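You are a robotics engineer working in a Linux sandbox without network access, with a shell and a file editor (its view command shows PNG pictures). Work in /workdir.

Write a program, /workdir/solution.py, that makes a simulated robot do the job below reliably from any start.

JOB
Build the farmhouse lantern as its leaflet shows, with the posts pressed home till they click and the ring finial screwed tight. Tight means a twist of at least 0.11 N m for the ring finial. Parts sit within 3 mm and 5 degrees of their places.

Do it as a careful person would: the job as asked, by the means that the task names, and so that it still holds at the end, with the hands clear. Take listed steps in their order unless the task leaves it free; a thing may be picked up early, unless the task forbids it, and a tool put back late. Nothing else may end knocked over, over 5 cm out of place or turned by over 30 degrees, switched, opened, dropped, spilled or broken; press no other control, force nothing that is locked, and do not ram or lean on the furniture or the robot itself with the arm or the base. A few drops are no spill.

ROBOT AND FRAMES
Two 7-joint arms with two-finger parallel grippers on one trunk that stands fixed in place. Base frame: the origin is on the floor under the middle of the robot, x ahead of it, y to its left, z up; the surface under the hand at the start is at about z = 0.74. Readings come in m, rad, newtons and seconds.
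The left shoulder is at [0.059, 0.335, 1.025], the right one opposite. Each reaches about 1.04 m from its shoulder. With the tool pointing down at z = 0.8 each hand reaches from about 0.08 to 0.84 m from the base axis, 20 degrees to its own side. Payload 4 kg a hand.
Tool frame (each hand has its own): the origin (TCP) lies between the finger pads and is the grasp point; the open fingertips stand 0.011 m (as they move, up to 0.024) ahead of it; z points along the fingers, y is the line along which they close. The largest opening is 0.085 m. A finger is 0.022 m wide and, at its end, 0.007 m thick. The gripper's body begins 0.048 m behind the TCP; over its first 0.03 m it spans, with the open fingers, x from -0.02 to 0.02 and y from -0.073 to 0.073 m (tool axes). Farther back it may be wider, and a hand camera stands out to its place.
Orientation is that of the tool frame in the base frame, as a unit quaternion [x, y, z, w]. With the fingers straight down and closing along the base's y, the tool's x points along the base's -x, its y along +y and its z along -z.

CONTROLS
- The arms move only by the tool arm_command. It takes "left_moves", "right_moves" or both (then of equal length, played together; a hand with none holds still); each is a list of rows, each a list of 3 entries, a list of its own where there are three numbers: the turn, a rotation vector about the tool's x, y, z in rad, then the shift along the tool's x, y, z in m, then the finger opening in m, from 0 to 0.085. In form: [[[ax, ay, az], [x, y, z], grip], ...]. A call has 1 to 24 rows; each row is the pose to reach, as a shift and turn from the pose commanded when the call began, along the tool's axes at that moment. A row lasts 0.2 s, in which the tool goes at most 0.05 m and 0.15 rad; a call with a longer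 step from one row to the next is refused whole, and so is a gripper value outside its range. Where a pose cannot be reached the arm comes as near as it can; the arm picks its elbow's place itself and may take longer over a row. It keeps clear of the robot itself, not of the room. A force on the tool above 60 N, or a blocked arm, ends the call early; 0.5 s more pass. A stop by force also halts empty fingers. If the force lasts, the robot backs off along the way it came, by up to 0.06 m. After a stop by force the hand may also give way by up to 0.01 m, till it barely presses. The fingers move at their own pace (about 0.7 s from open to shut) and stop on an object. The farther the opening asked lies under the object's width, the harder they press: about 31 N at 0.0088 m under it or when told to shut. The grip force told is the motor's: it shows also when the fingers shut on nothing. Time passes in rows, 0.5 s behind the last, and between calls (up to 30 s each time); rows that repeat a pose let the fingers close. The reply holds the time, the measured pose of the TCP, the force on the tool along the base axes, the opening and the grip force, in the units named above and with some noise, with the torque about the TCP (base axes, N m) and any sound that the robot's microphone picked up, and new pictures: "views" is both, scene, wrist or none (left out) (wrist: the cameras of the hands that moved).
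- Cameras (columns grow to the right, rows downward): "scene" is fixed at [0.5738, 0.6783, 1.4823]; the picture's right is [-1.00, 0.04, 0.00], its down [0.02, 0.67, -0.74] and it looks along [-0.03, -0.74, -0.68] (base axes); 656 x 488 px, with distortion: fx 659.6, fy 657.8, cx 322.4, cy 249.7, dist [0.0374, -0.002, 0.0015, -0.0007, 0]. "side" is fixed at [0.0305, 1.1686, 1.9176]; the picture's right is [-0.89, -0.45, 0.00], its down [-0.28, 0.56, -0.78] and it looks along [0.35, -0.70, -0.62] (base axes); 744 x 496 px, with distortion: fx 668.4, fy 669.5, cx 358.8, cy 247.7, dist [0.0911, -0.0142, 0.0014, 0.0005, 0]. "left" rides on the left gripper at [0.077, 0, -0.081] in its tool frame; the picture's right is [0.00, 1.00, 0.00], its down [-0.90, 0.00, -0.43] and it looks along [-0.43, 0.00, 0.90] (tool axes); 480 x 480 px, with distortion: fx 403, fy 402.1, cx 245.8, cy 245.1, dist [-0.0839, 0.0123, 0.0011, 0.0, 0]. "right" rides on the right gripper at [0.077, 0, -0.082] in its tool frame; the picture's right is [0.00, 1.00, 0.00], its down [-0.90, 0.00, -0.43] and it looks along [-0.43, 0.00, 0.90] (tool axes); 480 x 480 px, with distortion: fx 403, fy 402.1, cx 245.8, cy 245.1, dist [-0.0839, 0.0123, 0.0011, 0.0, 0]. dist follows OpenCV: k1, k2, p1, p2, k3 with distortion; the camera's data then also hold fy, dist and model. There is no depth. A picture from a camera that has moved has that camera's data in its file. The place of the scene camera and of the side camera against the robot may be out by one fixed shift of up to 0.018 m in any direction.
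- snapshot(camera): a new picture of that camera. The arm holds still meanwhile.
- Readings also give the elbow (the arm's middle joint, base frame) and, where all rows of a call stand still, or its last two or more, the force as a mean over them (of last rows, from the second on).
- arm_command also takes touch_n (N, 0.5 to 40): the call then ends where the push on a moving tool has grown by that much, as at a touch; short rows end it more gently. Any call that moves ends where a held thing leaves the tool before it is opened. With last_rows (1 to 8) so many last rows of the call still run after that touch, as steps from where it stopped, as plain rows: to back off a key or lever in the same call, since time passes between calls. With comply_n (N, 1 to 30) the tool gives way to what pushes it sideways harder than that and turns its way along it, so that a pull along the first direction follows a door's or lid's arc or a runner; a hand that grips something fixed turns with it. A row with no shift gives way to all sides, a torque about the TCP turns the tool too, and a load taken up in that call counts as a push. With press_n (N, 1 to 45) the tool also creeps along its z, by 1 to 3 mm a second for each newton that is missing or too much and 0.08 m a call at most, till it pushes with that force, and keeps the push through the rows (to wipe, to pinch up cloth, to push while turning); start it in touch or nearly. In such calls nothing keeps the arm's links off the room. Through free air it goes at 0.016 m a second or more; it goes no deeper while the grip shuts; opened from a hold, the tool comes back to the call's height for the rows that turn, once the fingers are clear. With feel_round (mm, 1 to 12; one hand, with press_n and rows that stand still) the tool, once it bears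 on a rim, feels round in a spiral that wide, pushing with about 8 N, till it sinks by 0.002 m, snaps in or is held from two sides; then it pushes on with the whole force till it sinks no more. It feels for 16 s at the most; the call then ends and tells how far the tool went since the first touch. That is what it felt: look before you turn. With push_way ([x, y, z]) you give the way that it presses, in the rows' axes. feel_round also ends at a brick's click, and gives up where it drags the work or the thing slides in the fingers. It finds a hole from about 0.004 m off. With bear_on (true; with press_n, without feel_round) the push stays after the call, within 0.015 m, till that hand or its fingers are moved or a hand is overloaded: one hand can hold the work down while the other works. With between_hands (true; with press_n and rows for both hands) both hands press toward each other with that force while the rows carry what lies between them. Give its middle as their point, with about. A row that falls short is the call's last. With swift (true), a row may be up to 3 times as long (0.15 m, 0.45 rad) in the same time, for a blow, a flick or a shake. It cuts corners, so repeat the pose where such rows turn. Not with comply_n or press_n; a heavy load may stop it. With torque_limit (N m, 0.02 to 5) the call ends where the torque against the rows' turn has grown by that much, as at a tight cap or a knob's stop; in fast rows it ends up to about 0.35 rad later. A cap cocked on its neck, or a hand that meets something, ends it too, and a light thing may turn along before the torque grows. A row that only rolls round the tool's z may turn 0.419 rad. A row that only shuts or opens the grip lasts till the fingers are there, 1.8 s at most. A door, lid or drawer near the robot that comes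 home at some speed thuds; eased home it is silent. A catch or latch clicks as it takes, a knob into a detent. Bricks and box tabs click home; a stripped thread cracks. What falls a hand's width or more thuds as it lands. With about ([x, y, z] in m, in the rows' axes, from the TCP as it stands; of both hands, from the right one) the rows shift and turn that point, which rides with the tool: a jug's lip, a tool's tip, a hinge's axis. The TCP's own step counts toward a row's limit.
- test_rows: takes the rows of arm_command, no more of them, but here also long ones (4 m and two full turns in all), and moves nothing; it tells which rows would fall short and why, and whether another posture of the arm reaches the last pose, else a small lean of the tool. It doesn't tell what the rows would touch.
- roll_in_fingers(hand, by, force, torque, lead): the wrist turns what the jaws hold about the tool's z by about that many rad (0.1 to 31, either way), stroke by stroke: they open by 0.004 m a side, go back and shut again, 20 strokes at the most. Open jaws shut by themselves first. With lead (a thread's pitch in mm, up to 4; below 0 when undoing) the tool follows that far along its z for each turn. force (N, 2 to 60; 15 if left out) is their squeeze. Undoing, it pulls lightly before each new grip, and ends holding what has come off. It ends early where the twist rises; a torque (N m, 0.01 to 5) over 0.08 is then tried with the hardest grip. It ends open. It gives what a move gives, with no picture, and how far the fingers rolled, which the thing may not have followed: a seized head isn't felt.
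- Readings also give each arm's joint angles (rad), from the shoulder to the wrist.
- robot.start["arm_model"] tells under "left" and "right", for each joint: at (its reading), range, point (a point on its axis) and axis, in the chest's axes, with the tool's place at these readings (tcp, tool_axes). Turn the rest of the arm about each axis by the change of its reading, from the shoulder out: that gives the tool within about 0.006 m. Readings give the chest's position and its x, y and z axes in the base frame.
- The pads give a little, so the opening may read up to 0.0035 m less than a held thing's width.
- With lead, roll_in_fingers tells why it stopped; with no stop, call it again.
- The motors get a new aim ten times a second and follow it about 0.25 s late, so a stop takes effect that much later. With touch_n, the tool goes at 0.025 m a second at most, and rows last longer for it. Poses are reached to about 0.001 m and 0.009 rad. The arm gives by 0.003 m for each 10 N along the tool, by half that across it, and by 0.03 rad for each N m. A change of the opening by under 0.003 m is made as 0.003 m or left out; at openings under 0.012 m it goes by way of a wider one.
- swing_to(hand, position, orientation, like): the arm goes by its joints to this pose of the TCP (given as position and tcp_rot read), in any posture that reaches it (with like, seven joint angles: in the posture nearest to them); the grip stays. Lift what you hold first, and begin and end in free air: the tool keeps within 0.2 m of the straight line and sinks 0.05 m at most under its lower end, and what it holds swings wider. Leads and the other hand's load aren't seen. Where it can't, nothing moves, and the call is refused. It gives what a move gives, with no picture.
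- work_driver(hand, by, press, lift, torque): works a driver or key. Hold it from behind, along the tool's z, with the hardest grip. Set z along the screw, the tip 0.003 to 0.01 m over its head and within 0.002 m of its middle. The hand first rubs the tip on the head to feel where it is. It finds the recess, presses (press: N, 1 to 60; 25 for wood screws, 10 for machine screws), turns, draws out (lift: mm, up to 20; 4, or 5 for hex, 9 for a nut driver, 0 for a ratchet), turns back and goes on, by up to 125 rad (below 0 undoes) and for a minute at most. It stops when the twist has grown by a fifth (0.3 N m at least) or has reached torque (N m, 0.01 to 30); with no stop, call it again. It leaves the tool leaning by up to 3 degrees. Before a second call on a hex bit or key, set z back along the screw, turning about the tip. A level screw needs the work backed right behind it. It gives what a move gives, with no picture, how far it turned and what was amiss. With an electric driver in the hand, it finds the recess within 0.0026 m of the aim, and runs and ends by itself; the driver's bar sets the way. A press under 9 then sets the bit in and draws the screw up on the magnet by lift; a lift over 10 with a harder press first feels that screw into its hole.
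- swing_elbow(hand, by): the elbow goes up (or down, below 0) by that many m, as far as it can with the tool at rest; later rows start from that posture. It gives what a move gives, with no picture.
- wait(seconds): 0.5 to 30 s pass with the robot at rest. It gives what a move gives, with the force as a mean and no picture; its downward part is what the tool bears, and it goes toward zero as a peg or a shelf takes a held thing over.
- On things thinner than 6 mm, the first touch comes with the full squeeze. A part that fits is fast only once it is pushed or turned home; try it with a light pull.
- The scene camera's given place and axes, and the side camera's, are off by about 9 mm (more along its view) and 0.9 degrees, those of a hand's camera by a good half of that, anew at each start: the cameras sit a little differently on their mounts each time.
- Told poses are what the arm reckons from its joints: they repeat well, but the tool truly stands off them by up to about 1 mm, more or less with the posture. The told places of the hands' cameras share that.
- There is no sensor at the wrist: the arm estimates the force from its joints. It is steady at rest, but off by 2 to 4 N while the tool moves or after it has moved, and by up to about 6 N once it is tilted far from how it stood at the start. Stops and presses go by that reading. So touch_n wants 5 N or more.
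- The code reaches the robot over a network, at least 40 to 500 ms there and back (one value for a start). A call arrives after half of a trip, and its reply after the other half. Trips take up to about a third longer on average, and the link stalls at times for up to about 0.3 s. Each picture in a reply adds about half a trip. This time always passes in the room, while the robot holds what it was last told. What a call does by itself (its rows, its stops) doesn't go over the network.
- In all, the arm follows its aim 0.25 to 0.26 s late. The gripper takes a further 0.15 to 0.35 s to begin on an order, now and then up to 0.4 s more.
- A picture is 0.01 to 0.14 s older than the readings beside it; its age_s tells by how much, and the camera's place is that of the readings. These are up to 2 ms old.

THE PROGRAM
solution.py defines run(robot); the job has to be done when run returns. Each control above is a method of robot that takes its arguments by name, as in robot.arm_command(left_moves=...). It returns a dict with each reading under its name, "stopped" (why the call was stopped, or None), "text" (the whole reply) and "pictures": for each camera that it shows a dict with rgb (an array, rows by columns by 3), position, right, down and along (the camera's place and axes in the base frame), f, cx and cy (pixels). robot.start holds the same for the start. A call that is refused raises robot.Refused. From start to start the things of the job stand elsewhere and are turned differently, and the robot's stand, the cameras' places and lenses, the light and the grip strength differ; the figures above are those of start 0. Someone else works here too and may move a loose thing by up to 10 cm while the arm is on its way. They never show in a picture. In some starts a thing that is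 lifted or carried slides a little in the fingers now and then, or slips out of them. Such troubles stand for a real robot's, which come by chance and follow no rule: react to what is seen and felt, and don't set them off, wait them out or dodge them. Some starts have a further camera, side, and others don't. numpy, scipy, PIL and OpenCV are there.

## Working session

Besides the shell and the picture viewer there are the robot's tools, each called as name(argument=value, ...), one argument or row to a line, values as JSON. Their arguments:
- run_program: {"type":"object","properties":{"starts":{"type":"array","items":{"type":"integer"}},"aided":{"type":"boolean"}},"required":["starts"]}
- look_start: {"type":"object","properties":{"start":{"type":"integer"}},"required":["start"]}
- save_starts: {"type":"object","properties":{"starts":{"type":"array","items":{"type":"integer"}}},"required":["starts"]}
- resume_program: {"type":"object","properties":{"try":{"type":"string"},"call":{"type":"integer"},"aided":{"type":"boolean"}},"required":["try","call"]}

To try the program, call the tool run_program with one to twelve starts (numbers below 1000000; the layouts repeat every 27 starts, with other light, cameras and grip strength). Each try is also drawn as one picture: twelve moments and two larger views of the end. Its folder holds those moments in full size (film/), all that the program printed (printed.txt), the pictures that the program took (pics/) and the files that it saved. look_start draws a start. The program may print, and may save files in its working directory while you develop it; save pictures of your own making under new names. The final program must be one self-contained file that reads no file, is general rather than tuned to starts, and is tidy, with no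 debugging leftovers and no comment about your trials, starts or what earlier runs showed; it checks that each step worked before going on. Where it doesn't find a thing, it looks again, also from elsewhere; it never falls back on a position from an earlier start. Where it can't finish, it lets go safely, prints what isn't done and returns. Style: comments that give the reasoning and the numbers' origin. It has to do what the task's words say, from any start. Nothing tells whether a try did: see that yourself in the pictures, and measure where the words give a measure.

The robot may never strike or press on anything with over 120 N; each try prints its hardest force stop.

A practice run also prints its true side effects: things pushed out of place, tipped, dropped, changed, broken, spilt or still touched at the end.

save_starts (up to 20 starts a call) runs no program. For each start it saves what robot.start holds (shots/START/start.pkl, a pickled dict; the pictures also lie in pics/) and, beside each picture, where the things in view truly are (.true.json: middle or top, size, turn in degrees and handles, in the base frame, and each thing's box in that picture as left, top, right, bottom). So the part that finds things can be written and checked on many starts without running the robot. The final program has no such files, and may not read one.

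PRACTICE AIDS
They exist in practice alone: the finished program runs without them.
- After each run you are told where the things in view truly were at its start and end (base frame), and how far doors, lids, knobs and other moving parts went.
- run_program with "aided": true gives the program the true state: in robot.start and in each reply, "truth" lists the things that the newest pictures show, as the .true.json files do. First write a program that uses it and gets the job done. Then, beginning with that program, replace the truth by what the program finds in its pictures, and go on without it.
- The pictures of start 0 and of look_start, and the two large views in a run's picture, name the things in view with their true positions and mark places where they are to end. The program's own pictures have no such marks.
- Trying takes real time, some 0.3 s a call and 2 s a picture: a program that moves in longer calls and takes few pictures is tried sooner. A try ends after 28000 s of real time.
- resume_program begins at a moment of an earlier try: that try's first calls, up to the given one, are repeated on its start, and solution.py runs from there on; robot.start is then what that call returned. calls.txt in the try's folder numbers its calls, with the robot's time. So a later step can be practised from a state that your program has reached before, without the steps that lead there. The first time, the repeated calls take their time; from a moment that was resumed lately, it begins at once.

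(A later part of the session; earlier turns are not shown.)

```bash
cd /workdir; cat src/c_parts.py src/f_scene.py
```

```text
# ------------------------------------------------------------------------------------------
# The kit. All measures are in mm, taken from close pictures of the parts and from the jaws.
# ------------------------------------------------------------------------------------------

PITCH = 52.0          # sockets, dowels and panels lie this far from the lantern's axis
POST_LENGTH = 130.0   # from shoulder to top, without tenon and dowel
CHIMNEY_TOP = 65.3    # above the roof's lip
STUD_TOP = 83.0
CORNERS = [(a * PITCH, b * PITCH) for a in (1, -1) for b in (1, -1)]


def base_shape():
    """Origin: the middle of the top face."""
    s = Shape()
    s.loft(rectangle(68, 68, -24), rectangle(68, 68, 0), "high")
    s.loft(circle(27.8, -12), circle(27.8, 0), "high", hole=True)
    for x, y in CORNERS:
        s.loft(rectangle(6.4, 6.4, -12, x, y), rectangle(6.4, 6.4, 0, x, y), "high", hole=True)
    return s


def holder_shape():
    s = Shape(dark=True)
    s.loft(circle(27, 0), circle(27, 26))
    s.dark = False
    s.loft(circle(24, 4), circle(24, 26), "high", hole=True)
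    return s


def wreath_shape():
    s = Shape(dark=True, leaves=4)
    s.torus(37, 8, shift(0, 0, 8), 96)
    return s


def candle_shape():
    s = Shape()
    s.loft(circle(23.4, 0), circle(23.4, 78))
    return s


def post_shape():
    """Origin: the shoulder over the tenon. Each side has a groove 7.2 wide and 4 deep."""
    s = Shape()
    side = np.array([[10, -10, 0], [10, -3.6, 0], [6, -3.6, 0], [6, 3.6, 0], [10, 3.6, 0]])
    loop = np.vstack([apply(turn(Z * k * np.pi / 2), side) for k in range(4)])
    s.loft(loop, loop + Z * POST_LENGTH, solid=False)
    for x, y, _ in rectangle(6.8, 6.8, 0):
        s.solid(box(3.2, 3.2, 0, POST_LENGTH, x, y))
    s.solid(box(6, 6, 0, POST_LENGTH))
    s.loft(rectangle(5.5, 5.5, -11), rectangle(6, 6, 0), "low sides")
    s.loft(circle(4, POST_LENGTH), circle(4, POST_LENGTH + 8), "sides")
    s.solid(circle(4, POST_LENGTH + 8, count=8), circle(2.5, POST_LENGTH + 11, count=8))
    return s


def panel_shape():
    """Origin: the middle of the lower edge; x is across. Bars 10 x 6, diagonals 7 x 4."""
    s = Shape(dark=True)
    outline = np.array([(0, -43.5, 0), (0, 43.5, 0), (0, 45.5, 2), (0, 45.5, 129), (0, -45.5, 129), (0, -45.5, 2)])
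    s.loft(outline - 3 * X, outline + 3 * X, solid=False)
    for sign in (1, -1):
        for window in ([(-31.3, -54.5), (31.3, -54.5), (0, -6.4)], [(35.5, -48.1), (35.5, 48.1), (4.2, 0)]):
            loop = np.array([(0, sign * y, 64.5 + sign * z) for y, z in window])
            for i, half in enumerate((3, 2, 2)):
                a, b = loop[i], loop[(i + 1) % 3]
                for face in (X, -X):
                    s.edge(a + half * face, b + half * face, np.cross(X, b - a), face)
        s.solid(box(3, 5, 2, 129, 0, sign * 40.5))
        s.solid(box(3, 43.5, 59.5 + sign * 59.5, 69.5 + sign * 59.5))
        s.solid([(x, sign * y, 64.5 + y * 54.5 / 35.5 + z) for x in (2, -2) for y in (35.5, -35.5) for z in (6.4, -6.4)])
    return s


def frame_shape():
    s = Shape()
    s.loft(rectangle(68, 68, 0), rectangle(68, 68, 12), solid=False)
    s.loft(rectangle(40, 40, 0), rectangle(40, 40, 12), "high", hole=True)
    for x, y in CORNERS:
        s.loft(circle(4.55, 0, x, y), circle(4.55, 12, x, y), "high", hole=True)
    for side in (54, -54):
        s.solid(box(68, 14, 0, 12, 0, side))
        s.solid(box(14, 68, 0, 12, side, 0))
    return s


def roof_shape():
    """Origin: the middle of the lip's underside."""
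    s = Shape(dark=True)
    eave, verge, neck = rectangle(56, 56, 8), rectangle(56, 56, 11.5), rectangle(16, 16, 42)
    s.loft(rectangle(38.7, 38.7, 0), rectangle(38.7, 38.7, 8), "low sides")
    s.loft(eave, verge, "low sides", above=neck)
    s.loft(verge, neck, "low sides", below=eave)
    s.loft(neck, rectangle(16, 16, CHIMNEY_TOP), "high sides")
    s.dark = False
    s.loft(circle(3, CHIMNEY_TOP), circle(3, STUD_TOP - 1), "sides")
    return s


def disc_shape():
    s = Shape()
    s.loft(circle(25, 1), circle(25, 8.5), above=circle(23.5, 10))
    s.loft(circle(25, 8.5), circle(23.5, 10), "high", below=circle(25, 1))
    s.loft(circle(3.5, 0), circle(3.5, 10), "high", hole=True)
    return s


def finial_shape():
    """Origin: the middle of the foot's underside; the ring lies in the x-z plane."""
    s = Shape(dark=True)
    s.torus(18, 3.3, shift(0, 0, 32.3) @ turn(X * np.pi / 2), 48)
    s.loft(circle(11, 0, count=24), circle(8, 13.5, count=24))
    return s


def fingertip(opening):
    """How far the fingertips stand ahead of the TCP: they swing on links 57 mm long."""
    return (24 - 57 + np.sqrt(57 ** 2 - (opening / MM / 2 - 6) ** 2)) * MM


class Grasp:
    """T is the tool's pose in the part's frame; cost is how much less sure it is than the best."""

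    def __init__(self, T, width, cost):
        self.T, self.width, self.cost = T, width, cost


def pinch(point, closing, width, bites, leans, approach=-Z, cost=0.0):
    """Grasps that shut along closing on a point, with the fingertips so far beyond it (the first
    of the bites is best), and the hand leaning about that line by these degrees, either way."""
    grasps = []
    for way in (closing, -closing):
        square = pose(np.c_[np.cross(way, approach), way, approach], np.array(point) * MM)
        for lean in sorted({sign * lean for lean in leans for sign in (1, -1)}):
            for rank, bite in enumerate(bites):
                T = square @ turn(Y * lean * DEG) @ shift(0, 0, bite * MM - fingertip(width * MM))
                grasps.append(Grasp(T, width * MM, cost + 0.5 * rank + (lean / 25) ** 2))
    return grasps


class Kind:
    """What is known of one sort of part beforehand.
    turns:   how many turns about its z leave it the same (0: it is round)
    rests:   the directions in it that can point down when it lies still, the proper one first
    grasps:  those in which it can be set into the lantern
    lifts:   further grasps, for when it has fallen over
    entry:   how far above its seat it first meets the lantern
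    feet:    the points that meet the lantern first
    early:   how far above its seat the way straight down ends
    play:    how far it can sit off the middle of its seat
    cant:    by how many degrees it can lean there, which helps an arm at full stretch"""

    def __init__(self, name, shape, colour, turns, rests, grasps=(), lifts=(), entry=0.0, feet=((0, 0, 0),), early=0.0,
                 play=0.5, cant=3.0):
        self.name, self.shape, self.colour, self.turns = name, shape, colour, turns
        self.grasps, self.lifts = list(grasps), list(lifts) + list(grasps)
        self.rests = [swing(unit(down), -Z) for down in rests]
        self.entry, self.feet, self.early, self.play = entry * MM, np.array(feet) * MM, early * MM, play * MM
        self.cant = cant * DEG
        self.spins = np.array([turn(Z * 2 * np.pi * k / (turns or 24)) for k in range(turns or 24)])

    @property
    def on_board(self):
        """Lots of ways to leave it on the bare board, the best lot first. What is tall and thin
        stands only in a rack. What lies is easiest to take again if its top points away from the robot."""
        size = np.ptp(self.shape.corners, axis=0)
        standing = [turn(Z * yaw * DEG) for yaw in range(0, 360 // (self.turns or 360), 30)] * int(size[2] < 4 * size.min())
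        lying = [turn(Z * yaw * DEG) @ rest for yaw in range(0, 360, 30) for rest in self.rests[1:]]
        return [lot for lot in (standing, [T for T in lying if unit(T[:2, 2])[0] > 0.4], lying) if lot]

    def nearest(self, T, like):
        """The pose that puts the part where T does, turned about its axis to be most like another."""
        yaw = yaw_of(inv(T) @ like)
        return T @ turn(Z * (yaw - wrap(yaw, 2 * np.pi / self.turns) if self.turns else yaw))


SLIGHT, STEEP = (0, 7, 14, 22), (0, 7, 14, 22, 30, 40, 50)

BASE = Kind("base", base_shape(), "white", 4, [-Z])
HOLDER = Kind("candle holder", holder_shape(), "black", 0, [-Z, X],
              pinch((0, 0, 21), Y, 54, (5, 3), SLIGHT),
              pinch((0, 0, 13), Y, 54, (8,), STEEP, X) + pinch((0, 0, 5), Y, 54, (4,), STEEP, Z),
              entry=12, play=0.8)
# The finger inside the wreath meets the holder's rim, so the wreath drops the last 12.5 mm.
WREATH = Kind("wreath", wreath_shape(), "green", 0, [-Z],
              pinch((0, 37, 8), Y, 18, (4, 2.5), SLIGHT), entry=16, early=12.5, play=3)
CANDLE = Kind("candle", candle_shape(), "white", 0, [-Z, X],
              pinch((0, 0, 58), Y, 46.7, (16, 10), STEEP),
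              pinch((0, 0, 14), Y, 46.7, (10,), SLIGHT, X) + pinch((0, 0, 45), Y, 46.7, (10,), STEEP, X),
              entry=22.5)
POST = Kind("post", post_shape(), "white", 4, [-Z, X],
            pinch((0, 0, 110), Y, 20, (18,), STEEP),
            pinch((0, 0, 45), Y, 20, (7, 4), SLIGHT, X) + pinch((0, 0, 20), Y, 20, (6, 3), SLIGHT, X, cost=1),
            entry=11, feet=[(0, 0, -11)], play=0.3)
PANEL = Kind("panel", panel_shape(), "black", 2, [-Z, X],
             pinch((0, 0, 122), X, 6, (14,), STEEP),
             pinch((0, 0, 5), Z, 10, (2,), (0,), X, cost=1) + pinch((0, 40.5, 55), Y, 10, (2,), (0,), X)
             + pinch((0, -40.5, 55), Y, 10, (2,), (0,), X),
             entry=POST_LENGTH, feet=[(0, 43, 0), (0, -43, 0)])
FRAME = Kind("top frame", frame_shape(), "white", 4, [-Z],
             pinch((0, 54, 7), Y, 28, (3.5, 1.5, 0), SLIGHT + (30,)),
             entry=11, feet=[(x, y, 0) for x, y in CORNERS])
ROOF = Kind("roof", roof_shape(), "black", 4, [-Z, (0.8, 0, 0.6)],
            pinch((0, 0, 56), Y, 32, (8, 5), STEEP + (65, 80, 95)),
            entry=8, feet=rectangle(38, 38, 0), play=1.2)
DISC = Kind("disc", disc_shape(), "white", 0, [-Z],
            pinch((0, 0, 5), Y, 50, (5, 3, 1.5), SLIGHT), entry=STUD_TOP - CHIMNEY_TOP)
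# The finial is taken from above by the faces of its ring; where it lies, across the ring, to be
# set on from the side. Lying, it tips by 9 degrees. Its thread begins 1.6 mm inside its foot.
ASTRIDE = pinch((0, 0, 32.3), Y, 6.6, (17,), (0,))
ACROSS = [grasp for skew in (0, 30, -30)
          for grasp in pinch((0, 0, 32.3), apply(turn(Y * skew * DEG), X), 42.6, (4, 3), (0, 9), Y, cost=1 + abs(skew) / 30)]
# With the camera on the side of its foot, the hand would meet the roof.
FINIAL = Kind("ring finial", finial_shape(), "black", 2, [-Z, (0, 1, 0.155)],
              ASTRIDE + [grasp for grasp in ACROSS if grasp.T[2, 0] > 0], [grasp for grasp in ACROSS if grasp.T[2, 0] < 0],
              entry=1.6, play=0.3, cant=4.5)


# ------------------------------------------------------------------------------------------
# What is known of the table
# ------------------------------------------------------------------------------------------

class Part:
    """One part. Its pose is kept relative to its host: the hand that holds it, the base that it
    is fitted to, or nothing while it lies loose."""

    def __init__(self, kind, T):
        self.kind, self.host, self.local = kind, None, T
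        self.width = 0.0      # between the pads, when it was taken
        self.anchor = None    # the part that carries it, once it is fitted

    @property
    def T(self):
        return self.local if self.host is None else self.host.T @ self.local

    @property
    def middle(self):
        return apply(self.T, self.kind.shape.middle)

    def pass_to(self, host):
        self.local = self.T if host is None else inv(host.T) @ self.T
        self.host = host

    def body(self):
        return Body(self.kind.shape.solids, self.T)


def board_shape():
    """Origin: the middle of the top face. Its rear edge merges with the leaflet's foot."""
    s = Shape()
    s.solid(box(165, 420, -9, 0))
    s.edge((-165, -420, 0), (-165, 420, 0), Z, -X)
    for side in (1, -1):
        s.edge((-165, side * 420, 0), (165, side * 420, 0), Z, side * Y)
    return s


BOARD = board_shape()
# Round the board: the table, the leaflet on its stand behind it, and the wall to its right.
TABLE = [Solid(box(520, 900, -60, -9))]
LEAFLET = [Solid(box(100, 215, -9, -3, 268), box(15, 215, 250, 260, 353))]
WALL = [Solid(box(1000, 50, -100, 1500, 0, -660))]
TRUNK = [Solid(box(200, 450, 0, 900))]
UNSEEN = [Solid(box(330, 700, 0, 160))]   # as high as a post in its rack
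# The racks hold posts and panels by their lowest 16 mm, and the disc lies on a block.
STANDS = {POST: [Solid(box(18, 18, -16, 0))], PANEL: [Solid(box(12, 55, 0, 15))], DISC: [Solid(box(14, 14, -8, 0))]}
LIFTED = {POST: 4 * MM, DISC: 8 * MM}
KIT = [(FRAME, 1), (ROOF, 1), (WREATH, 1), (CANDLE, 1), (PANEL, 4), (POST, 4), (HOLDER, 1), (DISC, 1), (FINIAL, 1)]


def shaken(view, turn_sigma=0.08 * DEG, shift_sigma=0.6 * MM):
    """A view's chain with the error of the arm's told pose as an unknown."""
    return [view.chain[0], Unknown(np.eye(4), turn_sigma, shift_sigma)] + view.chain[1:]


class Scene:
    SURE = 0.55   # silhouettes of parts in place score 0.7 to 1, chance fits up to about 0.45
    CELL = 0.05

    def __init__(self, table_height):
        self.board = shift(0.6, 0, table_height + 9 * MM)
        self.base = None
        self.parts, self.stands = [], []
        self.wary, self.last_seen = True, None

    def loose(self, kind=None):
        return [p for p in self.parts if p.host is None and p is not self.base and kind in (None, p.kind)]

    def fitted(self, *kinds):
        return [p for p in self.parts if p.host is self.base and (p.kind in kinds or not kinds)]

    def missing(self):
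        return [kind for kind, count in KIT if sum(p.kind is kind for p in self.parts) < count]

    def others(self, *but):
        return [p.body() for p in self.parts if p not in but]

    def obstacles(self, *but):
        """All that a hand has to keep off. While a part is missing it may be anywhere on the table."""
        return ([Body(p.kind.shape.solids, p.T, 2 * MM if p.host is None else 0) for p in self.parts if p not in but]
                + [Body(TABLE + BOARD.solids, self.board), Body(LEAFLET, self.board, 8 * MM), Body(WALL, self.board, 20 * MM),
                   Body(TRUNK, np.eye(4))] + self.stands + [Body(UNSEEN, self.board)] * self.wary)

    def scans(self, views, kind, *but):
        known = self.others(*but) + ([Body(LEAFLET, self.board)] if self.base else [])
        return [Scan(view, kind.colour, known) for view in views]

    def resting(self, kind, T):
        """The pose, moved up or down to lie on the board or the table."""
        corners = apply(T, kind.shape.corners)
        on_board = (np.abs(apply(inv(self.board), corners)[:, :2]) < BOARD.corners.max(0)[:2]).all(1) | (self.base is None)
        lift = (self.board[2, 3] - np.where(on_board, 0, 9 * MM) - corners[:, 2]).max()
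        return raised(T, lift + (LIFTED.get(kind, 0) if tilt_of(T) < 0.3 else 0))

    def guesses(self, kind, scans, rests, centre, radius):
        """Where the silhouettes of a kind fit the views best, over all places and turns."""
        shape, found = kind.shape, []
        steps = np.arange(-radius, radius + 1e-6, self.CELL)
        cells = [centre + [x, y, 0] for x in steps for y in steps if 0.25 < centre[0] + x < self.board[0, 3] + 0.35]
        for rest in rests:
            lying = rest @ shift(-shape.middle)
            period = 2 * np.pi if tilt_of(rest) > 0.3 else 2 * np.pi / kind.turns if kind.turns else 1e-3
            # Turn in steps that move the outermost point by 5 mm.
            count = int(np.ceil(period * norm(apply(lying, shape.corners)[:, :2]).max() / (5 * MM)))
            for cell in cells:
                first = self.resting(kind, upright(cell) @ lying)
                for scan in scans:
                    if scan.promising(shape, first, 0.6 * self.CELL):
                        turned = [turn_about(cell, Z * period * k / count) @ first for k in range(count)]
                        found += sorted((scan.slide(shape, T, 0.6 * self.CELL) for T in turned), key=lambda f: -f[0])[:2]
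        distinct = []
        for score, T in sorted(found, key=lambda f: -f[0]):
            if score > 0.25 and all(not self.alike(kind, T, other) for other in distinct):
                distinct.append(T)
        return distinct

    @staticmethod
    def alike(kind, A, B, distance=8 * MM, angle=20 * DEG):
        return norm(apply(A, kind.shape.middle) - apply(B, kind.shape.middle)) < distance and apart(kind.nearest(A, B), B)[1] < angle

    def fitting(self, kind, T, views, others, spread, lean):
        """Fit a loose part's edges, starting from a guess. Returns its pose and the agreement."""
        middle = apply(T, kind.shape.middle)
        moved = Unknown(shift(middle), [lean, lean, 10 * DEG], [spread, spread, 0.7 * MM + lean * 0.02])
        chain = [moved, shift(-middle) @ T]
        sights = [Sight(view, kind.shape, backwards(shaken(view)) + chain, others) for view in views]
        sights = [sight for sight in sights if len(sight.samples) > 10]
        if not sights:
            return T, 0.0
        first = np.clip(max(1.2 * spread * s.view.focal[0] / norm(s.view.T[:3, 3] - middle) for s in sights), 4, 20)
        fit(sights, np.geomspace(first, 1.5, 8))
        return product(chain), agreement(sights, 1.5)

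    def refine(self, kind, T, views, but=(), spread=5 * MM):
        """The best fit near a guess. Most parts lie flat, so a fit that is free to tilt has to be
        clearly better. Edges that run side by side can trap a fit, so a poor one starts anew."""
        others, middle = self.others(*but), apply(T, kind.shape.middle)
        best = self.fitting(kind, T, views, others, spread, spread * 1.2 * DEG / MM)
        down = min((rest[2, :3] for rest in kind.rests), key=lambda up: angle_between(T[:3, :3] @ up, Z))
        flat = self.resting(kind, turn_about(middle, rotvec(swing(T[:3, :3] @ down, Z))) @ T)
        if apart(flat, T)[1] < 12 * DEG and abs(apply(flat, kind.shape.middle) - middle)[2] < 8 * MM:
            bonus, radius = 0.06, norm((apply(flat, kind.shape.corners) - middle)[:, :2]).max()
            steps = [shift(4 * MM * np.array(way)) for way in ((0, 0, 0), X, -X, Y, -Y)]
            steps += [turn_about(middle, Z * by * MM / radius) for by in (5, -5, 10)]
            for step in steps:
                again = self.fitting(kind, step @ flat, views, others, min(spread, 3 * MM), 0.2 * DEG)
                if again[1] + bonus > best[1]:
                    best, bonus = again, -0.06
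                if best[1] > 0.85:
                    break
        return best

    def gone(self, part, view):
        """Whether a view shows plainly that a part is not where it was."""
        score, share = verdict(self.scans([view], part.kind, part), part.kind.shape, part.T)
        return share > 0.6 and score < 0.2 and self.fitting(part.kind, part.T, [view], self.others(part), 2 * MM, 2 * DEG)[1] < 0.35

    def seek(self, kind, views, count=1, fallen=False):
        """The poses of up to so many parts of a kind that the views show and nothing accounts for."""
        rests = kind.rests if fallen or kind is FINIAL else kind.rests[:1]
        scans, judged = self.scans(views, kind), []
        for T in self.guesses(kind, scans, rests, self.board[:3, 3], 0.65)[:2 * count + 3]:
            T, edges = self.refine(kind, self.resting(kind, T), views)
            score, _ = verdict(scans, kind.shape, T)
            if score > self.SURE and edges > 0.35:
                judged.append((score + edges, T))
        found, known = [], [p.T for p in self.parts if p.kind is kind]
        for _, T in sorted(judged, key=lambda j: -j[0]):
            if all(Room([Body(kind.shape.solids, other)]).gap(kind.shape.solids, T, MM) > -MM for other in known + found):
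                found.append(T)
        return found[:count]

    def take_stock(self, views, fallen=False):
        """Add the parts that are missing and that the views show. Large ones go first, so that
        their pixels are accounted for before the small ones are looked for."""
        for kind, count in KIT:
            lacking = count - sum(p.kind is kind for p in self.parts)
            if lacking:
                self.parts += [Part(kind, T) for T in self.seek(kind, views, lacking, fallen=fallen)]

    def levelled(self, T):
        """A pose of the base, set flat on the board, with its x axis the one that points ahead."""
        return upright([*T[:2, 3], self.board[2, 3] + 24 * MM], wrap(yaw_of(T), np.pi / 2))

    def calibrate(self, views):
        """Fit the base and both cameras' mounts together. Each view alone would let a mount's
        error pass for a shift of the base; views from several sides tell the two apart."""
        base = Unknown(self.levelled(self.base.T), [0.05 * DEG, 0.05 * DEG, 3 * DEG], [10 * MM, 10 * MM, 3 * MM])
        mounts = {view.hand: Unknown(view.hand.mount, 0.6 * DEG, 6 * MM) for view in views}
        for view in views:
            view.chain[1] = mounts[view.hand]
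        sights = [Sight(view, BASE.shape, backwards(shaken(view, 0.03 * DEG, 0.3 * MM)) + [base]) for view in views]
        fit(sights, (20, 16, 12, 8, 6, 4, 3, 2, 2, 1.5))
        for view in views:
            view.hand.mount = view.chain[1] = mounts[view.hand].T
        self.base.local = base.T
        return agreement(sights)

    def find_board(self, views):
        """The base stands near the middle of the board, squared to it."""
        board = Unknown(upright(self.base.T[:3, 3] - 24 * MM * Z, wrap(yaw_of(self.base.T), np.pi / 2)) @ shift(20 * MM * X),
                        [1e-4, 1e-4, 3 * DEG], [20 * MM, 20 * MM, 1e-4])
        fit([Sight(view, BOARD, backwards(shaken(view)) + [board]) for view in views], (25, 18, 12, 8, 5, 3, 2))
        self.board = board.T

    def lantern_guesses(self, views):
        """Poses from which to fit the lantern: where it was, round about there, since its many
        upright edges can trap a fit, and where its silhouette shows."""
        here, built = self.levelled(self.base.T), [self.base] + self.fitted()
        yield here
        yield from (here @ upright(10 * MM * level(k * np.pi / 3), yaw * DEG) for yaw in (0, -7, 7) for k in range(6))
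        shape = Shape()
        for part in built:
            for solid in part.kind.shape.solids:
                shape.solid(apply(inv(self.base.T) @ part.T, solid.corners) / MM)
        kind = Kind("lantern", shape, "any", 4, [-Z])
        yield from self.guesses(kind, self.scans(views, kind, *built), [turn(Z * (yaw_of(here) - np.pi / 4))], here[:3, 3], 0.1)[:12]

    def follow_lantern(self, views):
        """Fit the base anew, with all that is built on it. False if it isn't to be seen."""
        best, found = 0.65, None
        for guess in self.lantern_guesses(views):
            base = Unknown(self.levelled(guess), [0.05 * DEG, 0.05 * DEG, 5 * DEG], [10 * MM, 10 * MM, 1 * MM])
            chains = {self.base: [base], **{part: [base, part.local] for part in self.fitted()}}
            bodies = {part: Body(part.kind.shape.solids, product(chains.get(part, [part.T]))) for part in self.parts}
            eyes = [backwards(shaken(view)) for view in views]
            sights = [Sight(view, part.kind.shape, eye + chain, [body for p, body in bodies.items() if p is not part])
                      for part, chain in chains.items() if part.kind.colour == "white" for view, eye in zip(views, eyes)]
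            fit(sights, np.geomspace(12, 1.5, 8))
            if agreement(sights) > best:
                best, found = agreement(sights), base.T
            if best > 0.8:
                break
        if found is not None:
            self.base.local = found
        return found is not None

    def bare_spots(self, view, count=3):
        """Places on the board with room round them, on which a picture shows nothing, not even a shadow's edge."""
        grid = apply(self.board, [(x, y, 0) for x in np.arange(-0.12, 0.121, 0.02) for y in np.arange(-0.38, 0.381, 0.02)])
        room = Room(self.others() + self.stands + [Body([Solid(box(110, 110, -24, 200))], self.base.T)]).distances(grid + 10 * MM * Z).min(1)
        light = cv2.GaussianBlur(np.log(view.image.mean(2) + 6), (0, 0), 1.0)
        edges = cv2.morphologyEx(light, cv2.MORPH_GRADIENT, np.ones((5, 5)))
        pixels = view.project(grid[:, None] + np.vstack([circle(r, 0, count=24) for r in (3, 8, 13, 18, 23)]) * MM)
        cost = sample(edges, pixels).max(1) / 0.03 + np.maximum(0.07 - room, 0) / 0.008 + np.maximum(grid[:, 0] - 0.6, 0) / 0.06
        spots = []
        for k in np.argsort(cost):
            if room[k] > 0.03 and view.inside(pixels[k]).all() and all(norm(grid[k] - spot) > 0.05 for spot in spots):
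                spots.append(grid[k])
        return spots[:count]
```

```bash
cd /workdir; cat src/g_plan.py; cat dev/wrap.py; cat dev/mock.py
```

```text
# ------------------------------------------------------------------------------------------
# Choosing ways and grasps
# ------------------------------------------------------------------------------------------

CLEAR = 25 * MM   # swings begin and end this far from everything: the arm's model is good to 6 mm


class Way:
    """A straight way from a tight place into the clear, and the least gap of the hand along it."""

    def __init__(self, tools, joints, gap):
        self.tools, self.joints, self.gap = tools, joints, gap


class Space:
    """The room as one hand finds it, with a given opening and perhaps a load (solids, and their
    pose in the tool's frame)."""

    LEVERS = np.array([1.0, 1.0, 0.75, 0.75, 0.45, 0.45, 0.15])   # how far a joint's radian moves things

    def __init__(self, hand, room, opening, load=None):
        self.hand, self.room, self.solids, self.load = hand, room, hand_solids(opening), load

    def gaps(self, tool, places, enough=CLEAR):
        """The gap of the robot's own parts, and that of the load too. The arm keeps 15 mm more."""
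        arm = self.room.distances(self.hand.balls(places, tool)).min() - self.hand.GIRTH - 15 * MM
        own = self.room.gap(self.solids, tool, min(arm, enough))
        return own, self.room.gap(self.load.solids, tool @ self.load.T, own) if self.load else own

    def gap(self, tool, joints):
        return self.gaps(tool, self.hand.forward(joints)[0][0])[1]

    def way_out(self, tool, joints, direction, pivot=None, least=0.0, worst=0.0):
        """The way along a direction till all is clear, at least so far. None if the arm can't
        follow it or the hand's gap falls under worst."""
        steps = np.arange(0, 0.3, 8 * MM)[:, None] * direction
        tools = np.array([shift(step) @ tool for step in steps])
        tools = self.hand.eased(tools, steps + (tool[:3, 3] if pivot is None else pivot), 25 * DEG)
        tightest = CLEAR
        for k, T in enumerate(tools):
            joints = self.hand.following(T, joints)
            if joints is None:
                return None
            own, both = self.gaps(T, self.hand.forward(joints)[0][0])
            tightest = min(tightest, own)
            if tightest < worst:
                return None
            if both >= CLEAR and norm(steps[k]) >= least:
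                return Way(list(tools[:k + 1]), joints, tightest)
        return None

    def free(self, start, goal, margin):
        """Whether a swing is clear, and direct enough for swing_to to make it as one."""
        places, tools = self.hand.forward(np.linspace(start, goal, int(np.abs(goal - start) @ self.LEVERS / 0.01) + 2))
        path = tools[:, :3, 3]
        chord = path[-1] - path[0]
        nearest = path[0] + np.clip((path - path[0]) @ chord / (chord @ chord + 1e-9), 0, 1)[:, None] * chord
        if norm(path - nearest).max() > 0.16 or path[:, 2].min() < min(path[0, 2], path[-1, 2]) - 0.035:
            return False
        # Nothing on the hand moves faster than the corners of a box round it and its load.
        corners = np.einsum("nij,kj->nki", tools[:, :3, :3], box(0.1, 0.1, -0.3, 0.15)) + path[:, None]
        gone = np.r_[0, np.cumsum(norm(np.diff(corners, axis=0)).max(1))]
        k = 0
        while k < len(tools):
            gap = self.gaps(tools[k], places[k], 0.07)[1]
            if gap < margin:
                return False
            k = max(k + 1, np.searchsorted(gone, gone[k] + gap - margin + 6 * MM) - 1)
        return True

    def route(self, start, goal):
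        """The postures to swing through, by way of raised and drawn-in ones where need be, or None."""
        first, last = (self.gap(self.hand.forward(q)[1][0], q) for q in (start, goal))
        if last < 14 * MM:
            return None
        margin = min(15 * MM, first - 5 * MM, last - 5 * MM)
        if self.free(start, goal, margin):
            return [goal]
        ends = np.array([start, (start + goal) / 2, goal])
        lifts = [(0, -up, 0, bend, 0, 0, 0) for up, bend in ((0, 0), (0.15, 0.08), (0.35, 0.1), (0.6, 0.2), (0.5, 0.5))]
        chance = np.random.default_rng(0).normal((0, -0.3, 0, 0.2, 0, 0, 0), (0.2, 0.15, 0.1, 0.2, 0.2, 0.3, 0.2), (8, 7))
        vias = [self.hand.parked, *(ends[:, None] + np.vstack([lifts, chance])).reshape(-1, 7)]
        for q, tool in zip(ends, self.hand.forward(ends)[1]):
            vias += [self.hand.following(self.hand.eased(raised(tool, up), tool[:3, 3] + up * Z, 30 * DEG), q) for up in (0.06, 0.12, 0.2)]
        vias = np.array([q for q in vias if q is not None])
        # swing_to finds no way to a straight wrist, nor to an arm that is folded up against the trunk.
        vias[:, 5], vias[:, 3] = np.copysign(np.maximum(np.abs(vias[:, 5]), 0.5), vias[:, 5]), vias[:, 3].clip(0.3, 2.1)
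        stops = [start, goal] + [q for q, tool in zip(vias, self.hand.forward(vias)[1])
                                 if (np.abs(q) < self.hand.limits - 0.05).all() and self.gap(tool, q) >= CLEAR
                                 and all(np.abs(q - refused).max() > 0.2 for refused in self.hand.refused)]

        def effort(i, j):
            return (i != j) * (1 + np.abs(stops[i] - stops[j]).max())

        queue, reached = [(0.0, 0.0, [0])], set()
        while queue:
            _, spent, path = heapq.heappop(queue)
            here = path[-1]
            if here in reached or (here and not self.free(stops[path[-2]], stops[here], margin)):
                continue
            if here == 1:
                return [stops[k] for k in path[1:]]
            reached.add(here)
            for k in set(range(len(stops))) - reached:
                heapq.heappush(queue, (spent + effort(here, k) + effort(k, 1), spent + effort(here, k), path + [k]))
        return None


class Stance:
    """A hand at a part: the part's pose T (turned to suit the grasp), the opening of the empty
    fingers, the way back along them, and the way up with the part."""

    def __init__(self, T, opening, back, up, cost):
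        self.T, self.opening, self.back, self.up, self.cost = T, opening, back, up, cost


class Site:
    """A place where a hand is to take or leave a part, which is to go straight up or down for so far."""

    SLACKS = ((10 * MM, 0.0), (6 * MM, 0.3), (3.5 * MM, 1.0))   # between pad and part, and the cost of so little

    def __init__(self, hand, kind, grasps, T, straight, bodies, cant=1):
        self.hand, self.kind, self.grasps, self.poses = hand, kind, grasps, T @ kind.spins
        self.without, self.within = Room(bodies), Room(bodies + [Body(kind.shape.solids, T)])
        self.pivot = apply(T, kind.feet.mean(0))
        self.tools = self.poses[None] @ np.array([grasp.T for grasp in grasps])[:, None]
        ways = np.stack([self.tools, raised(self.tools, straight)], 2)
        leant = hand.eased(ways, self.pivot + np.outer([0, straight], Z), cant * kind.cant)
        joints, strains = hand.postures(leant.reshape(-1, 2, 4, 4))
        self.joints = joints[:, 0].reshape(len(grasps), -1, 7)
        self.strains = strains.reshape(len(grasps), -1) + 2 * np.abs(leant - ways).max((2, 3, 4)) / DEG
        self.chosen = {}

    def appraise(self, g, s):
        grasp, tool, joints = self.grasps[g], self.tools[g, s], self.joints[g, s]
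        load = Body(self.kind.shape.solids, inv(grasp.T))
        if Space(self.hand, self.without, grasp.width).gap(tool, joints) < 0.8 * MM:
            return None
        options = []
        for slack, cost in self.SLACKS:
            opening = min(grasp.width + 2 * slack, WIDE_OPEN)
            gap = Space(self.hand, self.within, opening).gap(tool, joints)
            options += [(cost + tightness(gap), opening)] * bool(gap > 0.8 * MM)
        for cost, opening in sorted(options):
            back = Space(self.hand, self.within, opening).way_out(tool, joints, -tool[:3, 2], least=70 * MM, worst=0.8 * MM)
            if back:
                up = Space(self.hand, self.without, grasp.width, load).way_out(tool, joints, Z, self.pivot, worst=0.8 * MM)
                return up and Stance(self.poses[s], opening, back, up, self.strains[g, s] + cost + tightness(up.gap))
        return None

    def best(self, g):
        """A good stance for a grasp. None costs less than its strain, which ends the search."""
        if g not in self.chosen:
            best = None
            for tried, s in enumerate(np.argsort(self.strains[g])):
                if self.strains[g, s] >= (best.cost - 0.1 * tried if best else np.inf):
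                    break
                stance = self.appraise(g, s)
                if stance and (best is None or stance.cost < best.cost):
                    best = stance
            self.chosen[g] = best
        return self.chosen[g]


def tightness(gap):
    """Poses of parts are good to about 1 mm, so gaps begin to matter at 4 mm."""
    return (max(4 * MM - gap, 0) / (2 * MM)) ** 2


class Plan:
    """Which hand takes which part how, and how it leaves it."""

    def __init__(self, hand, part, grasp, take, leave):
        self.hand, self.part, self.grasp, self.take, self.leave = hand, part, grasp, take, leave


def crossing(scene, hand, part):
    """A hand that reaches across the lantern is in the other's way."""
    return 2.0 * ((part.T[1, 3] - scene.base.T[1, 3]) * hand.side < -0.08)


def best_plan(scene, hands, parts, grasps, goals, straight):
    """The cheapest plan to bring one of these parts to one of these poses, or None."""
    kind, choices = parts[0].kind, []
    for hand in hands:
        ends = [Site(hand, kind, grasps, goal, straight, scene.obstacles(*parts[:len(parts) == 1])) for goal in goals]
        for part in parts:
            origin = Site(hand, kind, grasps, part.T, 20 * MM, scene.obstacles(part))
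            choices += [(crossing(scene, hand, part) + grasp.cost, origin.strains[g].min() + end.strains[g].min(), g, part, origin, end)
                        for end in ends for g, grasp in enumerate(grasps)]
    best, least = None, np.inf
    for cost, strain, g, part, origin, end in sorted(choices, key=lambda choice: choice[0] + choice[1]):
        if cost + strain >= least - 0.2:
            break
        take = origin.best(g)
        leave = take and end.best(g)
        if leave and cost + take.cost + leave.cost < least:
            best, least = Plan(origin.hand, part, grasps[g], take, leave), cost + take.cost + leave.cost
    return best


def held_plan(scene, hand, goals, straight):
    """The cheapest plan to leave what a hand holds, as it holds it, at one of these poses, or None.
    With no other grip to choose, the part may lean twice as far as usual."""
    part = hand.load
    grasp = Grasp(inv(part.local), part.width, 0.0)
    stances = [Site(hand, part.kind, [grasp], goal, straight, scene.obstacles(part), cant=2).best(0) for goal in goals]
    leave = min(filter(None, stances), key=lambda stance: stance.cost, default=None)
    return leave and Plan(hand, part, grasp, None, leave)


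def meetings(hands, grips, middle):
    """Poses of a part at which both hands, in these grips, reach it at ease from their own sides,
    with the joint angles of both. Low ones come first, since a fall from there does less harm."""
    left, right = grips if hands[0].side > 0 else grips[::-1]
    facing = swing(left[:3, 2] - right[:3, 2], -Y) @ shift(-middle)
    places = [(x, y, z) for x in (0.42, 0.52) for y in (-0.2, 0, 0.2) for z in (0.92, 1.02, 1.12)]
    poses = np.array([shift(place) @ turn(Y * roll * DEG) @ facing for place in places for roll in range(0, 360, 30)])
    (one, strain), (two, other_strain) = (hand.postures((poses @ grip)[:, None]) for hand, grip in zip(hands, grips))
    costs = strain + other_strain + 8 * poses[:, 2, 3]
    return [(poses[k], one[k, 0], two[k, 0]) for k in np.argsort(costs)[:40] if np.isfinite(costs[k])]


def handover_plans(scene, hands, part, goal, straight):
    """Two plans, in which one hand lifts a fallen part and the other takes it over; or None."""
    kind, bodies, pairs = part.kind, scene.obstacles(part), []

    def stances(hand, grasps, T, height):
        site = Site(hand, kind, grasps, T, height, bodies)
        found = [(grasp, site.best(g)) for g, grasp in enumerate(grasps) if grasp.cost < 4.1]
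        return sorted(((grasp.cost + stance.cost, grasp, stance) for grasp, stance in found if stance), key=lambda f: f[0])

    for both in (hands, hands[::-1]):
        firsts = stances(both[0], kind.lifts, part.T, 20 * MM)[:12]
        seconds = stances(both[1], kind.grasps, goal, straight)[:8] if firsts else []
        pairs += [(a[0] + b[0], both, a, b, spin) for a in firsts for b in seconds for spin in kind.spins[::1 if kind.turns else 3]]
    for _, (giver, taker), (_, first, take), (_, second, leave), spin in sorted(pairs, key=lambda pair: pair[0]):
        grips = first.T, spin @ second.T
        shut = first.width, second.width
        open_ = [min(width + 14 * MM, WIDE_OPEN) for width in shut]
        if any(Room([Body(hand_solids(a), grips[0])]).gap(hand_solids(b), grips[1], CLEAR) < 4 * MM
               for a, b in (shut, (shut[0], open_[1]), (open_[0], shut[1]))):
            continue
        for T, *joints in meetings((giver, taker), grips, kind.shape.middle):
            tools, held = [T @ grip for grip in grips], Body(kind.shape.solids, T)
            if Space(giver, Room(bodies), shut[0], Body(held.solids, inv(grips[0]))).gap(tools[0], joints[0]) < CLEAR:
                continue

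            def way(k, hand, other, padding, worst):
                room = Room(bodies + [held] + other.limbs(joints[1 - k], tools[1 - k], shut[1 - k], padding))
                return Space(hand, room, open_[k]).way_out(tools[k], joints[k], -tools[k][:3, 2], least=70 * MM, worst=worst)

            back = way(0, giver, taker, 0.0, 2 * MM) and way(1, taker, giver, 0.0, 2 * MM) and way(1, taker, giver, 20 * MM, -np.inf)
            if back:
                return (Plan(giver, part, first, take, Stance(T, open_[0], None, Way(tools[:1], joints[0], CLEAR), 0.0)),
                        Plan(taker, part, second, Stance(T @ spin, open_[1], back, None, 0.0), leave))
    return None


# ---- development wrapper: records replies, logs inner results ----
import pickle as _pk, time as _tm, traceback as _tb, builtins as _bi
np.set_printoptions(precision=2, suppress=True, linewidth=200)
_LOG = []; _STATE = {'t': 0, 'n': 0, 'truth': {}, 'pic': 0}
def _six(T): s = to_six(T); return np.r_[s[:3] / DEG, s[3:] / MM]
_LINES = []
def print(*a):
    line = ' '.join([f"[{_STATE['n']} {_STATE['t']:.0f}s]"] + [str(x) for x in a]); _LINES.append(line)
    if _STATE.get('echo'): _bi.print(line)
_TRUE = {'base':'lantern base','candle holder':'candle holder','wreath':'boxwood candle ring','candle':'pillar candle','post':'corner post','panel':'cross panel','top frame':'top frame','roof':'lantern roof','disc':'roof disc','ring finial':'ring finial'}
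def _vs(kind, T):
    L = _STATE['truth'].get(_TRUE[kind.name])
    if not L: return ''
    c = apply(T, kind.shape.middle); t = min(L, key=lambda t: norm(np.array(t['centre']) - c))
    return f"vs truth {np.round((c - t['centre']) * 1000, 1)} tilt {tilt_of(T) / DEG:.1f}/{t['tilt']}"
class _Rec:
    def __init__(s, robot):
        s._r = robot; s.start = robot.start; s.Refused = robot.Refused; s._keep('start', {}, robot.start)
    def _keep(s, name, kw, r):
        _STATE['t'] = r.get('t', _STATE['t'])
        if 'truth' in r:
            t = r['truth']; t = t['things'] if isinstance(t, dict) else t; seen = {}
            for k in t: seen.setdefault(k['name'], []).append(k)
            _STATE['truth'] = seen
        c = dict(r)
        c['pictures'] = {n: {**p, 'rgb': None} for n, p in (r.get('pictures') or {}).items()}
        _LOG.append((name, kw, c))
    def __getattr__(s, name):
        def f(**kw):
            _STATE['n'] += 1
            try: r = getattr(s._r, name)(**kw)
            except s.Refused as e:
                _LOG.append((name, kw, str(e))); raise
            s._keep(name, kw, r)
            odd = [l for l in r['text'].split('\n') if l.startswith('heard') or 'reach' in l]
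            if r.get('stopped') or odd:
                h = kw.get('hand') or ('left' if 'left_moves' in kw else 'right')
                print('    ', name, h, (r.get('stopped') or '')[:50], odd or '', 'F', r.get(h + '_force'))
            return r
        return f
def _after(cls, name, say):
    old = getattr(cls, name)
    def new(self, *a, **k):
        t = _tm.process_time(); r = old(self, *a, **k); m = say(self, r, _tm.process_time() - t, *a, **k)
        if m: print('    ', name, m)
        return r
    setattr(cls, name, new)
def _desc(T): return f"lean {angle_between(T[:3,2],-Z)/DEG:.0f} cam {heading(T[:3,0])/DEG:.0f} at {T[:3,3]}"
_after(Scene, 'calibrate', lambda s, r, t, v: f"{r:.2f} {_vs(BASE, s.base.T)} yaw {yaw_of(s.base.T)/DEG:.2f}")
_after(Scene, 'seek', lambda s, r, t, kind, *a, **k: f"{kind.name} {len(r)} {t:.1f}s " + '; '.join(_vs(kind, T) for T in r))
_after(Scene, 'refine', lambda s, r, t, kind, T, v, but=(), spread=None: spread and f"{kind.name} edges {r[1]:.2f} colour {np.round(verdict(s.scans(v, kind, *but), kind.shape, r[0]), 2)} moved {_six(inv(T) @ r[0])} {_vs(kind, r[0])}")
_after(Worker, 'gauge_held', lambda s, r, t, p, *a: f"{p.kind.name} agree {r.agreement:.2f} lantern {r.lantern:.2f} slid {_six(r.grip @ inv(p.local))} base {_six(inv(s.scene.base.T) @ r.base.T)[2:]} {t:.1f}s")
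_after(Gauge, 'measure', lambda s, r, t, v, re: _STATE.update(last=f"agree {s.agreement:.2f} lantern {s.lantern:.2f} base {_six(inv(s.scene.base.T) @ s.base.T)[2:]}"))
def _feet(p, seat):
    G = seat.home(p.T); d = (apply(p.T, p.kind.feet) - apply(G, p.kind.feet)) * 1000
    return f"feet {d[np.argmax(norm(d[:, :2]))]} turn {rotvec(inv(G) @ p.T) / DEG}"
_after(Worker, 'align', lambda s, r, t, p, seat, **k: _feet(p, seat) + ' ' + _vs(p.kind, p.T))
_after(Worker, 'sink', lambda s, r, t, p, seat, a: _feet(p, seat))
_after(Worker, 'viewpoint', lambda s, r, t, plan, *a: f"{plan.hand.other.name} {_desc(r[0]) if r else None} {t:.1f}s")
_after(Worker, 'approach', lambda s, r, t, plan: f"{plan.hand.name} take {_desc(plan.take.back.tools[0])} | leave {_desc(plan.leave.T @ plan.grasp.T)}")
_after(Worker, 'take', lambda s, r, t, plan: f"width {plan.part.width * 1000:.1f} in hand {_six(plan.part.local @ plan.grasp.T)}")
_after(Hand, 'swing_to', lambda s, r, t, T, q: (not r or np.abs(s.joints - q).max() > 0.25 or apart(s.T, T)[0] > 0.003) and f"{s.name} {r} posture off {s.joints - q} pose {_six(inv(T) @ s.T)}")
_after(Worker, 'gauge_free', lambda s, r, t, p, seat, *v: f"{p.kind.name} {r} {_STATE['last']} error {_six(seat.error(p.T))} " + (f"to go {seat.to_go(p.T) * 1000:.2f} yaw {yaw_of(p.T) / DEG:.0f} " if p.kind is FINIAL else '') + _vs(p.kind, p.T))
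_after(Worker, 'reach_in', lambda s, r, t, *a: f"{r.name} {_desc(r.T)}")
_after(Worker, 'move_aside', lambda s, r, t, p: f"{p.kind.name} to {p.T[:3, 3]} {_vs(p.kind, p.T)}")
_after(Scene, 'follow_lantern', lambda s, r, t, v: f"{r} {_vs(BASE, s.base.T)} {t:.1f}s")
_after(Hand, 'roll', lambda s, r, t, a, step, **k: f"{a / DEG:.0f} {k or ''} -> {r} at {s.rolled / DEG:.0f} z {s.T[2, 3] * 1000:.1f} F {s.reading('force')} M {s.reading('moment')} open {s.opening * 1000:.1f}")
_after(Hand, 'press', lambda s, r, t, f, **k: f"{f} at {s.T[:3, 3] * 1000} F {s.reading('force')} M {s.reading('moment')}")
_SNAPS = []
def _snap(W, tag, part=None, seat=None, **more):
    sc = W.scene; P = sc.parts
    def ix(p): return P.index(p) if p in P else None
    seat = seat or getattr(W, 'seat', None)
    _SNAPS.append(dict(tag=tag, n=_STATE['n'], board=sc.board.copy(), wary=sc.wary, base=ix(sc.base), part=ix(part), more=more,
        parts=[(p.kind.name, p.host and (p.host.name if p.host in W.hands else 'base'), p.local.copy(), p.width) for p in P],
        stands=[(next(k.name for k, v in STANDS.items() if v is b.solids), b.T) for b in sc.stands],
        seat=seat and (seat.kind.name, ix(seat.anchor), seat.offset), mounts=[h.mount.copy() for h in W.hands], orders=[h.order for h in W.hands]))
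def _before(cls, name, do):
    old = getattr(cls, name)
    def new(self, *a, **k):
        do(self, *a, **k); return old(self, *a, **k)
    setattr(cls, name, new)
_before(Worker, 'gauge_held', lambda W, p, seat, *a, **k: _snap(W, 'held', p, seat))
_before(Worker, 'gauge_free', lambda W, p, seat, v, *a, **k: _snap(W, 'free', p, seat))
_before(Worker, 'check_on', lambda W, p, v: _snap(W, 'check', p))
_before(Worker, 'find_lantern', lambda W: _snap(W, 'lantern'))
_before(Worker, 'move_aside', lambda W, p, *a, **k: _snap(W, 'aside', p))
_before(Builder, 'fetch', lambda W, seat: _snap(W, 'fetch', None, seat))
_before(Builder, 'recover', lambda W, a: _snap(W, 'recover'))
_run = run
def run(robot):
    try: _run(_Rec(robot))
    except Exception: _LINES.append(_tb.format_exc()); _bi.print(_tb.format_exc()[-200:])
    finally:
        if not _STATE.get('offline'):
            _pk.dump(_LOG, open('log.pkl', 'wb')); _pk.dump(_SNAPS, open('snaps.pkl', 'wb')); open('log.txt', 'w').write('\n'.join(_LINES) + '\n')
            _bi.print('mishaps', sum('     ' not in l and 'done:' not in l for l in _LINES), '|', _LINES[-1][:100])
exec(open('/workdir/dev/lay.py').read())
import copy,traceback
class Mock:
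    """Kinematics only."""
    class Refused(Exception): pass
    def __init__(s):
        s.start=START;s.state={k:v for k,v in START.items() if k!='pictures'};s.t=0;s.swings=0;s.width={}
    def bind(s,W): s.W=W;s.H={h.name:h for h in W.hands};s.cmd={n:h.T for n,h in s.H.items()}
    def put(s,n,T,q):
        s.cmd[n]=T;s.state=dict(s.state);s.state.update({n+'_position':T[:3,3].copy(),n+'_tcp_rot':Rotation.from_matrix(T[:3,:3]).as_quat(),n+'_joint angles':q,'text':'','stopped':None})
    def swing_to(s,hand,position,orientation,like):
        s.t+=2+2*np.abs(np.array(like)-s.H[hand].joints).max();s.swings+=1
        s.put(hand,pose(Rotation.from_quat(orientation).as_matrix(),position),np.array(like));return s.state
    def arm_command(s,**kw):
        n='left' if 'left_moves' in kw else 'right';rows=kw[n+'_moves'];h=s.H[n];q=h.joints;T0=T=s.cmd[n];s.t+=0.6+0.2*len(rows)
        if 'touch_n' in kw and any(f.name=='press_home' for f in traceback.extract_stack()[-5:-4]): rows=rows[:4]
        for r,p,g in rows:
            N=T0@from_six(np.r_[r,p]);d,a=apart(T,N);T=N
            if d>0.05 or a>(0.419 if norm(np.array(r)[:2])<1e-3 else 0.15): print('   ROW TOO LONG',d,a,[f.name for f in traceback.extract_stack()[-5:-1]])
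            f=h.following(T,q)
            if f is None: s.short=getattr(s,'short',0)+1;s.where=[f.name for f in traceback.extract_stack()[-5:-1]]
            else: q=f
        s.put(n,T,q);s.state[n+'_opening']=max(g,s.width.get(n,0),0.0066*bool(s.W.scene.fitted(FINIAL)))
        if 'press_n' in kw: s.state['text']='heard: snap'
        if 'touch_n' in kw and any(f.name=='press_home' for f in traceback.extract_stack()[-5:-4]): s.state['stopped']='asked'
        if 'torque_limit' in kw:
            s.strokes=getattr(s,'strokes',0)+1
            if s.W.seat.to_go(s.W.scene.fitted(FINIAL)[0].T)<0.2*MM: s.state['stopped']='asked'
        return s.state
def mocked(k):
    M=Mock();W=Builder(M);M.bind(W);W.scene=world(k);W.survey=lambda:None;W.M=M
    W.check_on=lambda part,view:None
    old_close=W.close_on
    def close_on(plan,look):
        M.width[plan.hand.name]=plan.grasp.width;old_close(plan,lambda:None)
    W.close_on=close_on
    W.align=lambda *a,**k:None
    for h in W.hands:
        h.look=lambda:None
        h.swing_to(h.forward(h.parked)[1][0],h.parked)
    def sink(part,seat,aside):
        W.lower(part,seat,W.height(part,seat),part.kind.early,5*MM)
    old_let=W.let_go
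    def let_go(hand,o): M.width.pop(hand.name,0);old_let(hand,o)
    def gauge_free(part,seat,views):
        T=seat.home(part.T);part.local=inv(part.host.T)@T if part.host else T;return True
    def bare(view,count=3):
        class V:
            image=np.ones((480,480,3),np.float32)
            project=staticmethod(lambda p:np.full(p.shape[:-1]+(2,),100.)+500*(p[...,1:2]>W.scene.board[1,3]+0.03))
            inside=staticmethod(lambda p:(p<480).all(-1))
        return Scene.bare_spots(W.scene,V)
    W.scene.bare_spots=bare
    W.sink=sink;W.gauge_free=gauge_free;W.let_go=let_go;W.search=lambda *a:None
    W.persist=lambda what,step,*a,tries=1:Builder.persist(W,what,step,*a,tries=1)
    return W
if __name__=='__main__':
    import builtins
    verbose=len(sys.argv)>2
    def print(*a):
        if verbose or not str(a[0]).startswith('done'): builtins.print(*a)
    D=[];_d=Gauge.doubt
    def dd(s,v): D.append(_d(s,v));return D[-1]
    Gauge.doubt=dd
    for k in eval(sys.argv[1]):
        W=mocked(k);t=time.time();old=W.viewpoint
        def vp(plan,seat,ways):
            t=time.time();r=old(plan,seat,ways)
            if verbose or r is None and len(ways)<4: print('   view',seat.kind.name,plan.hand.name,desc(plan.leave.back.tools[0]),'|',r and desc(r[0]),r and np.round(apply(r[0]@plan.hand.other.mount,[0,0,0])-seat.T[:3,3],2),round(time.time()-t,1),'doubts',np.round(np.percentile(D or [0],[0,50,100])*1000,2),len(D));D.clear()
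            return r
        W.viewpoint=vp
        try: W.build()
        except Unfinished as e: print('UNFINISHED',e)
        print('layout',k,'t',round(W.M.t),'swings',W.M.swings,'short rows',getattr(W.M,'short',0),getattr(W.M,'where',''),'cpu',round(time.time()-t))
```

```bash
cd /workdir; ls runs/022*; cat dev/lg; for d in runs/022*/*/; do echo $d; done 2>/dev/null | head; ls runs | tail -8
```

```text
runs/022_start109:
calls.txt
film
film.png
log.pkl
log.txt
pics
printed.txt
snaps.pkl
solution.py

runs/022_start111:
calls.txt
film
film.png
log.pkl
log.txt
pics
printed.txt
snaps.pkl
solution.py

runs/022_start116:
calls.txt
film
film.png
log.pkl
log.txt
pics
printed.txt
snaps.pkl
solution.py

runs/022_start120:
calls.txt
film
film.png
log.pkl
log.txt
pics
printed.txt
snaps.pkl
solution.py

runs/022_start124:
calls.txt
film
film.png
log.pkl
log.txt
pics
printed.txt
snaps.pkl
solution.py

runs/022_start133:
calls.txt
film
film.png
log.pkl
log.txt
pics
printed.txt
snaps.pkl
solution.py
#!/bin/bash
awk -F'[][ ]' -v a=$2 -v b=$3 '$2>=a && $2<=b' /workdir/runs/$1/log.txt | sed 's/     //;s/: the force on the too* *//' | cut -c1-${4:-175}
runs/022_start109/film/
runs/022_start109/pics/
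runs/022_start111/film/
runs/022_start111/pics/
runs/022_start116/film/
runs/022_start116/pics/
runs/022_start120/film/
runs/022_start120/pics/
runs/022_start124/film/
runs/022_start124/pics/
021_start126
021_start133
022_start109
022_start111
022_start116
022_start120
022_start124
022_start133
```

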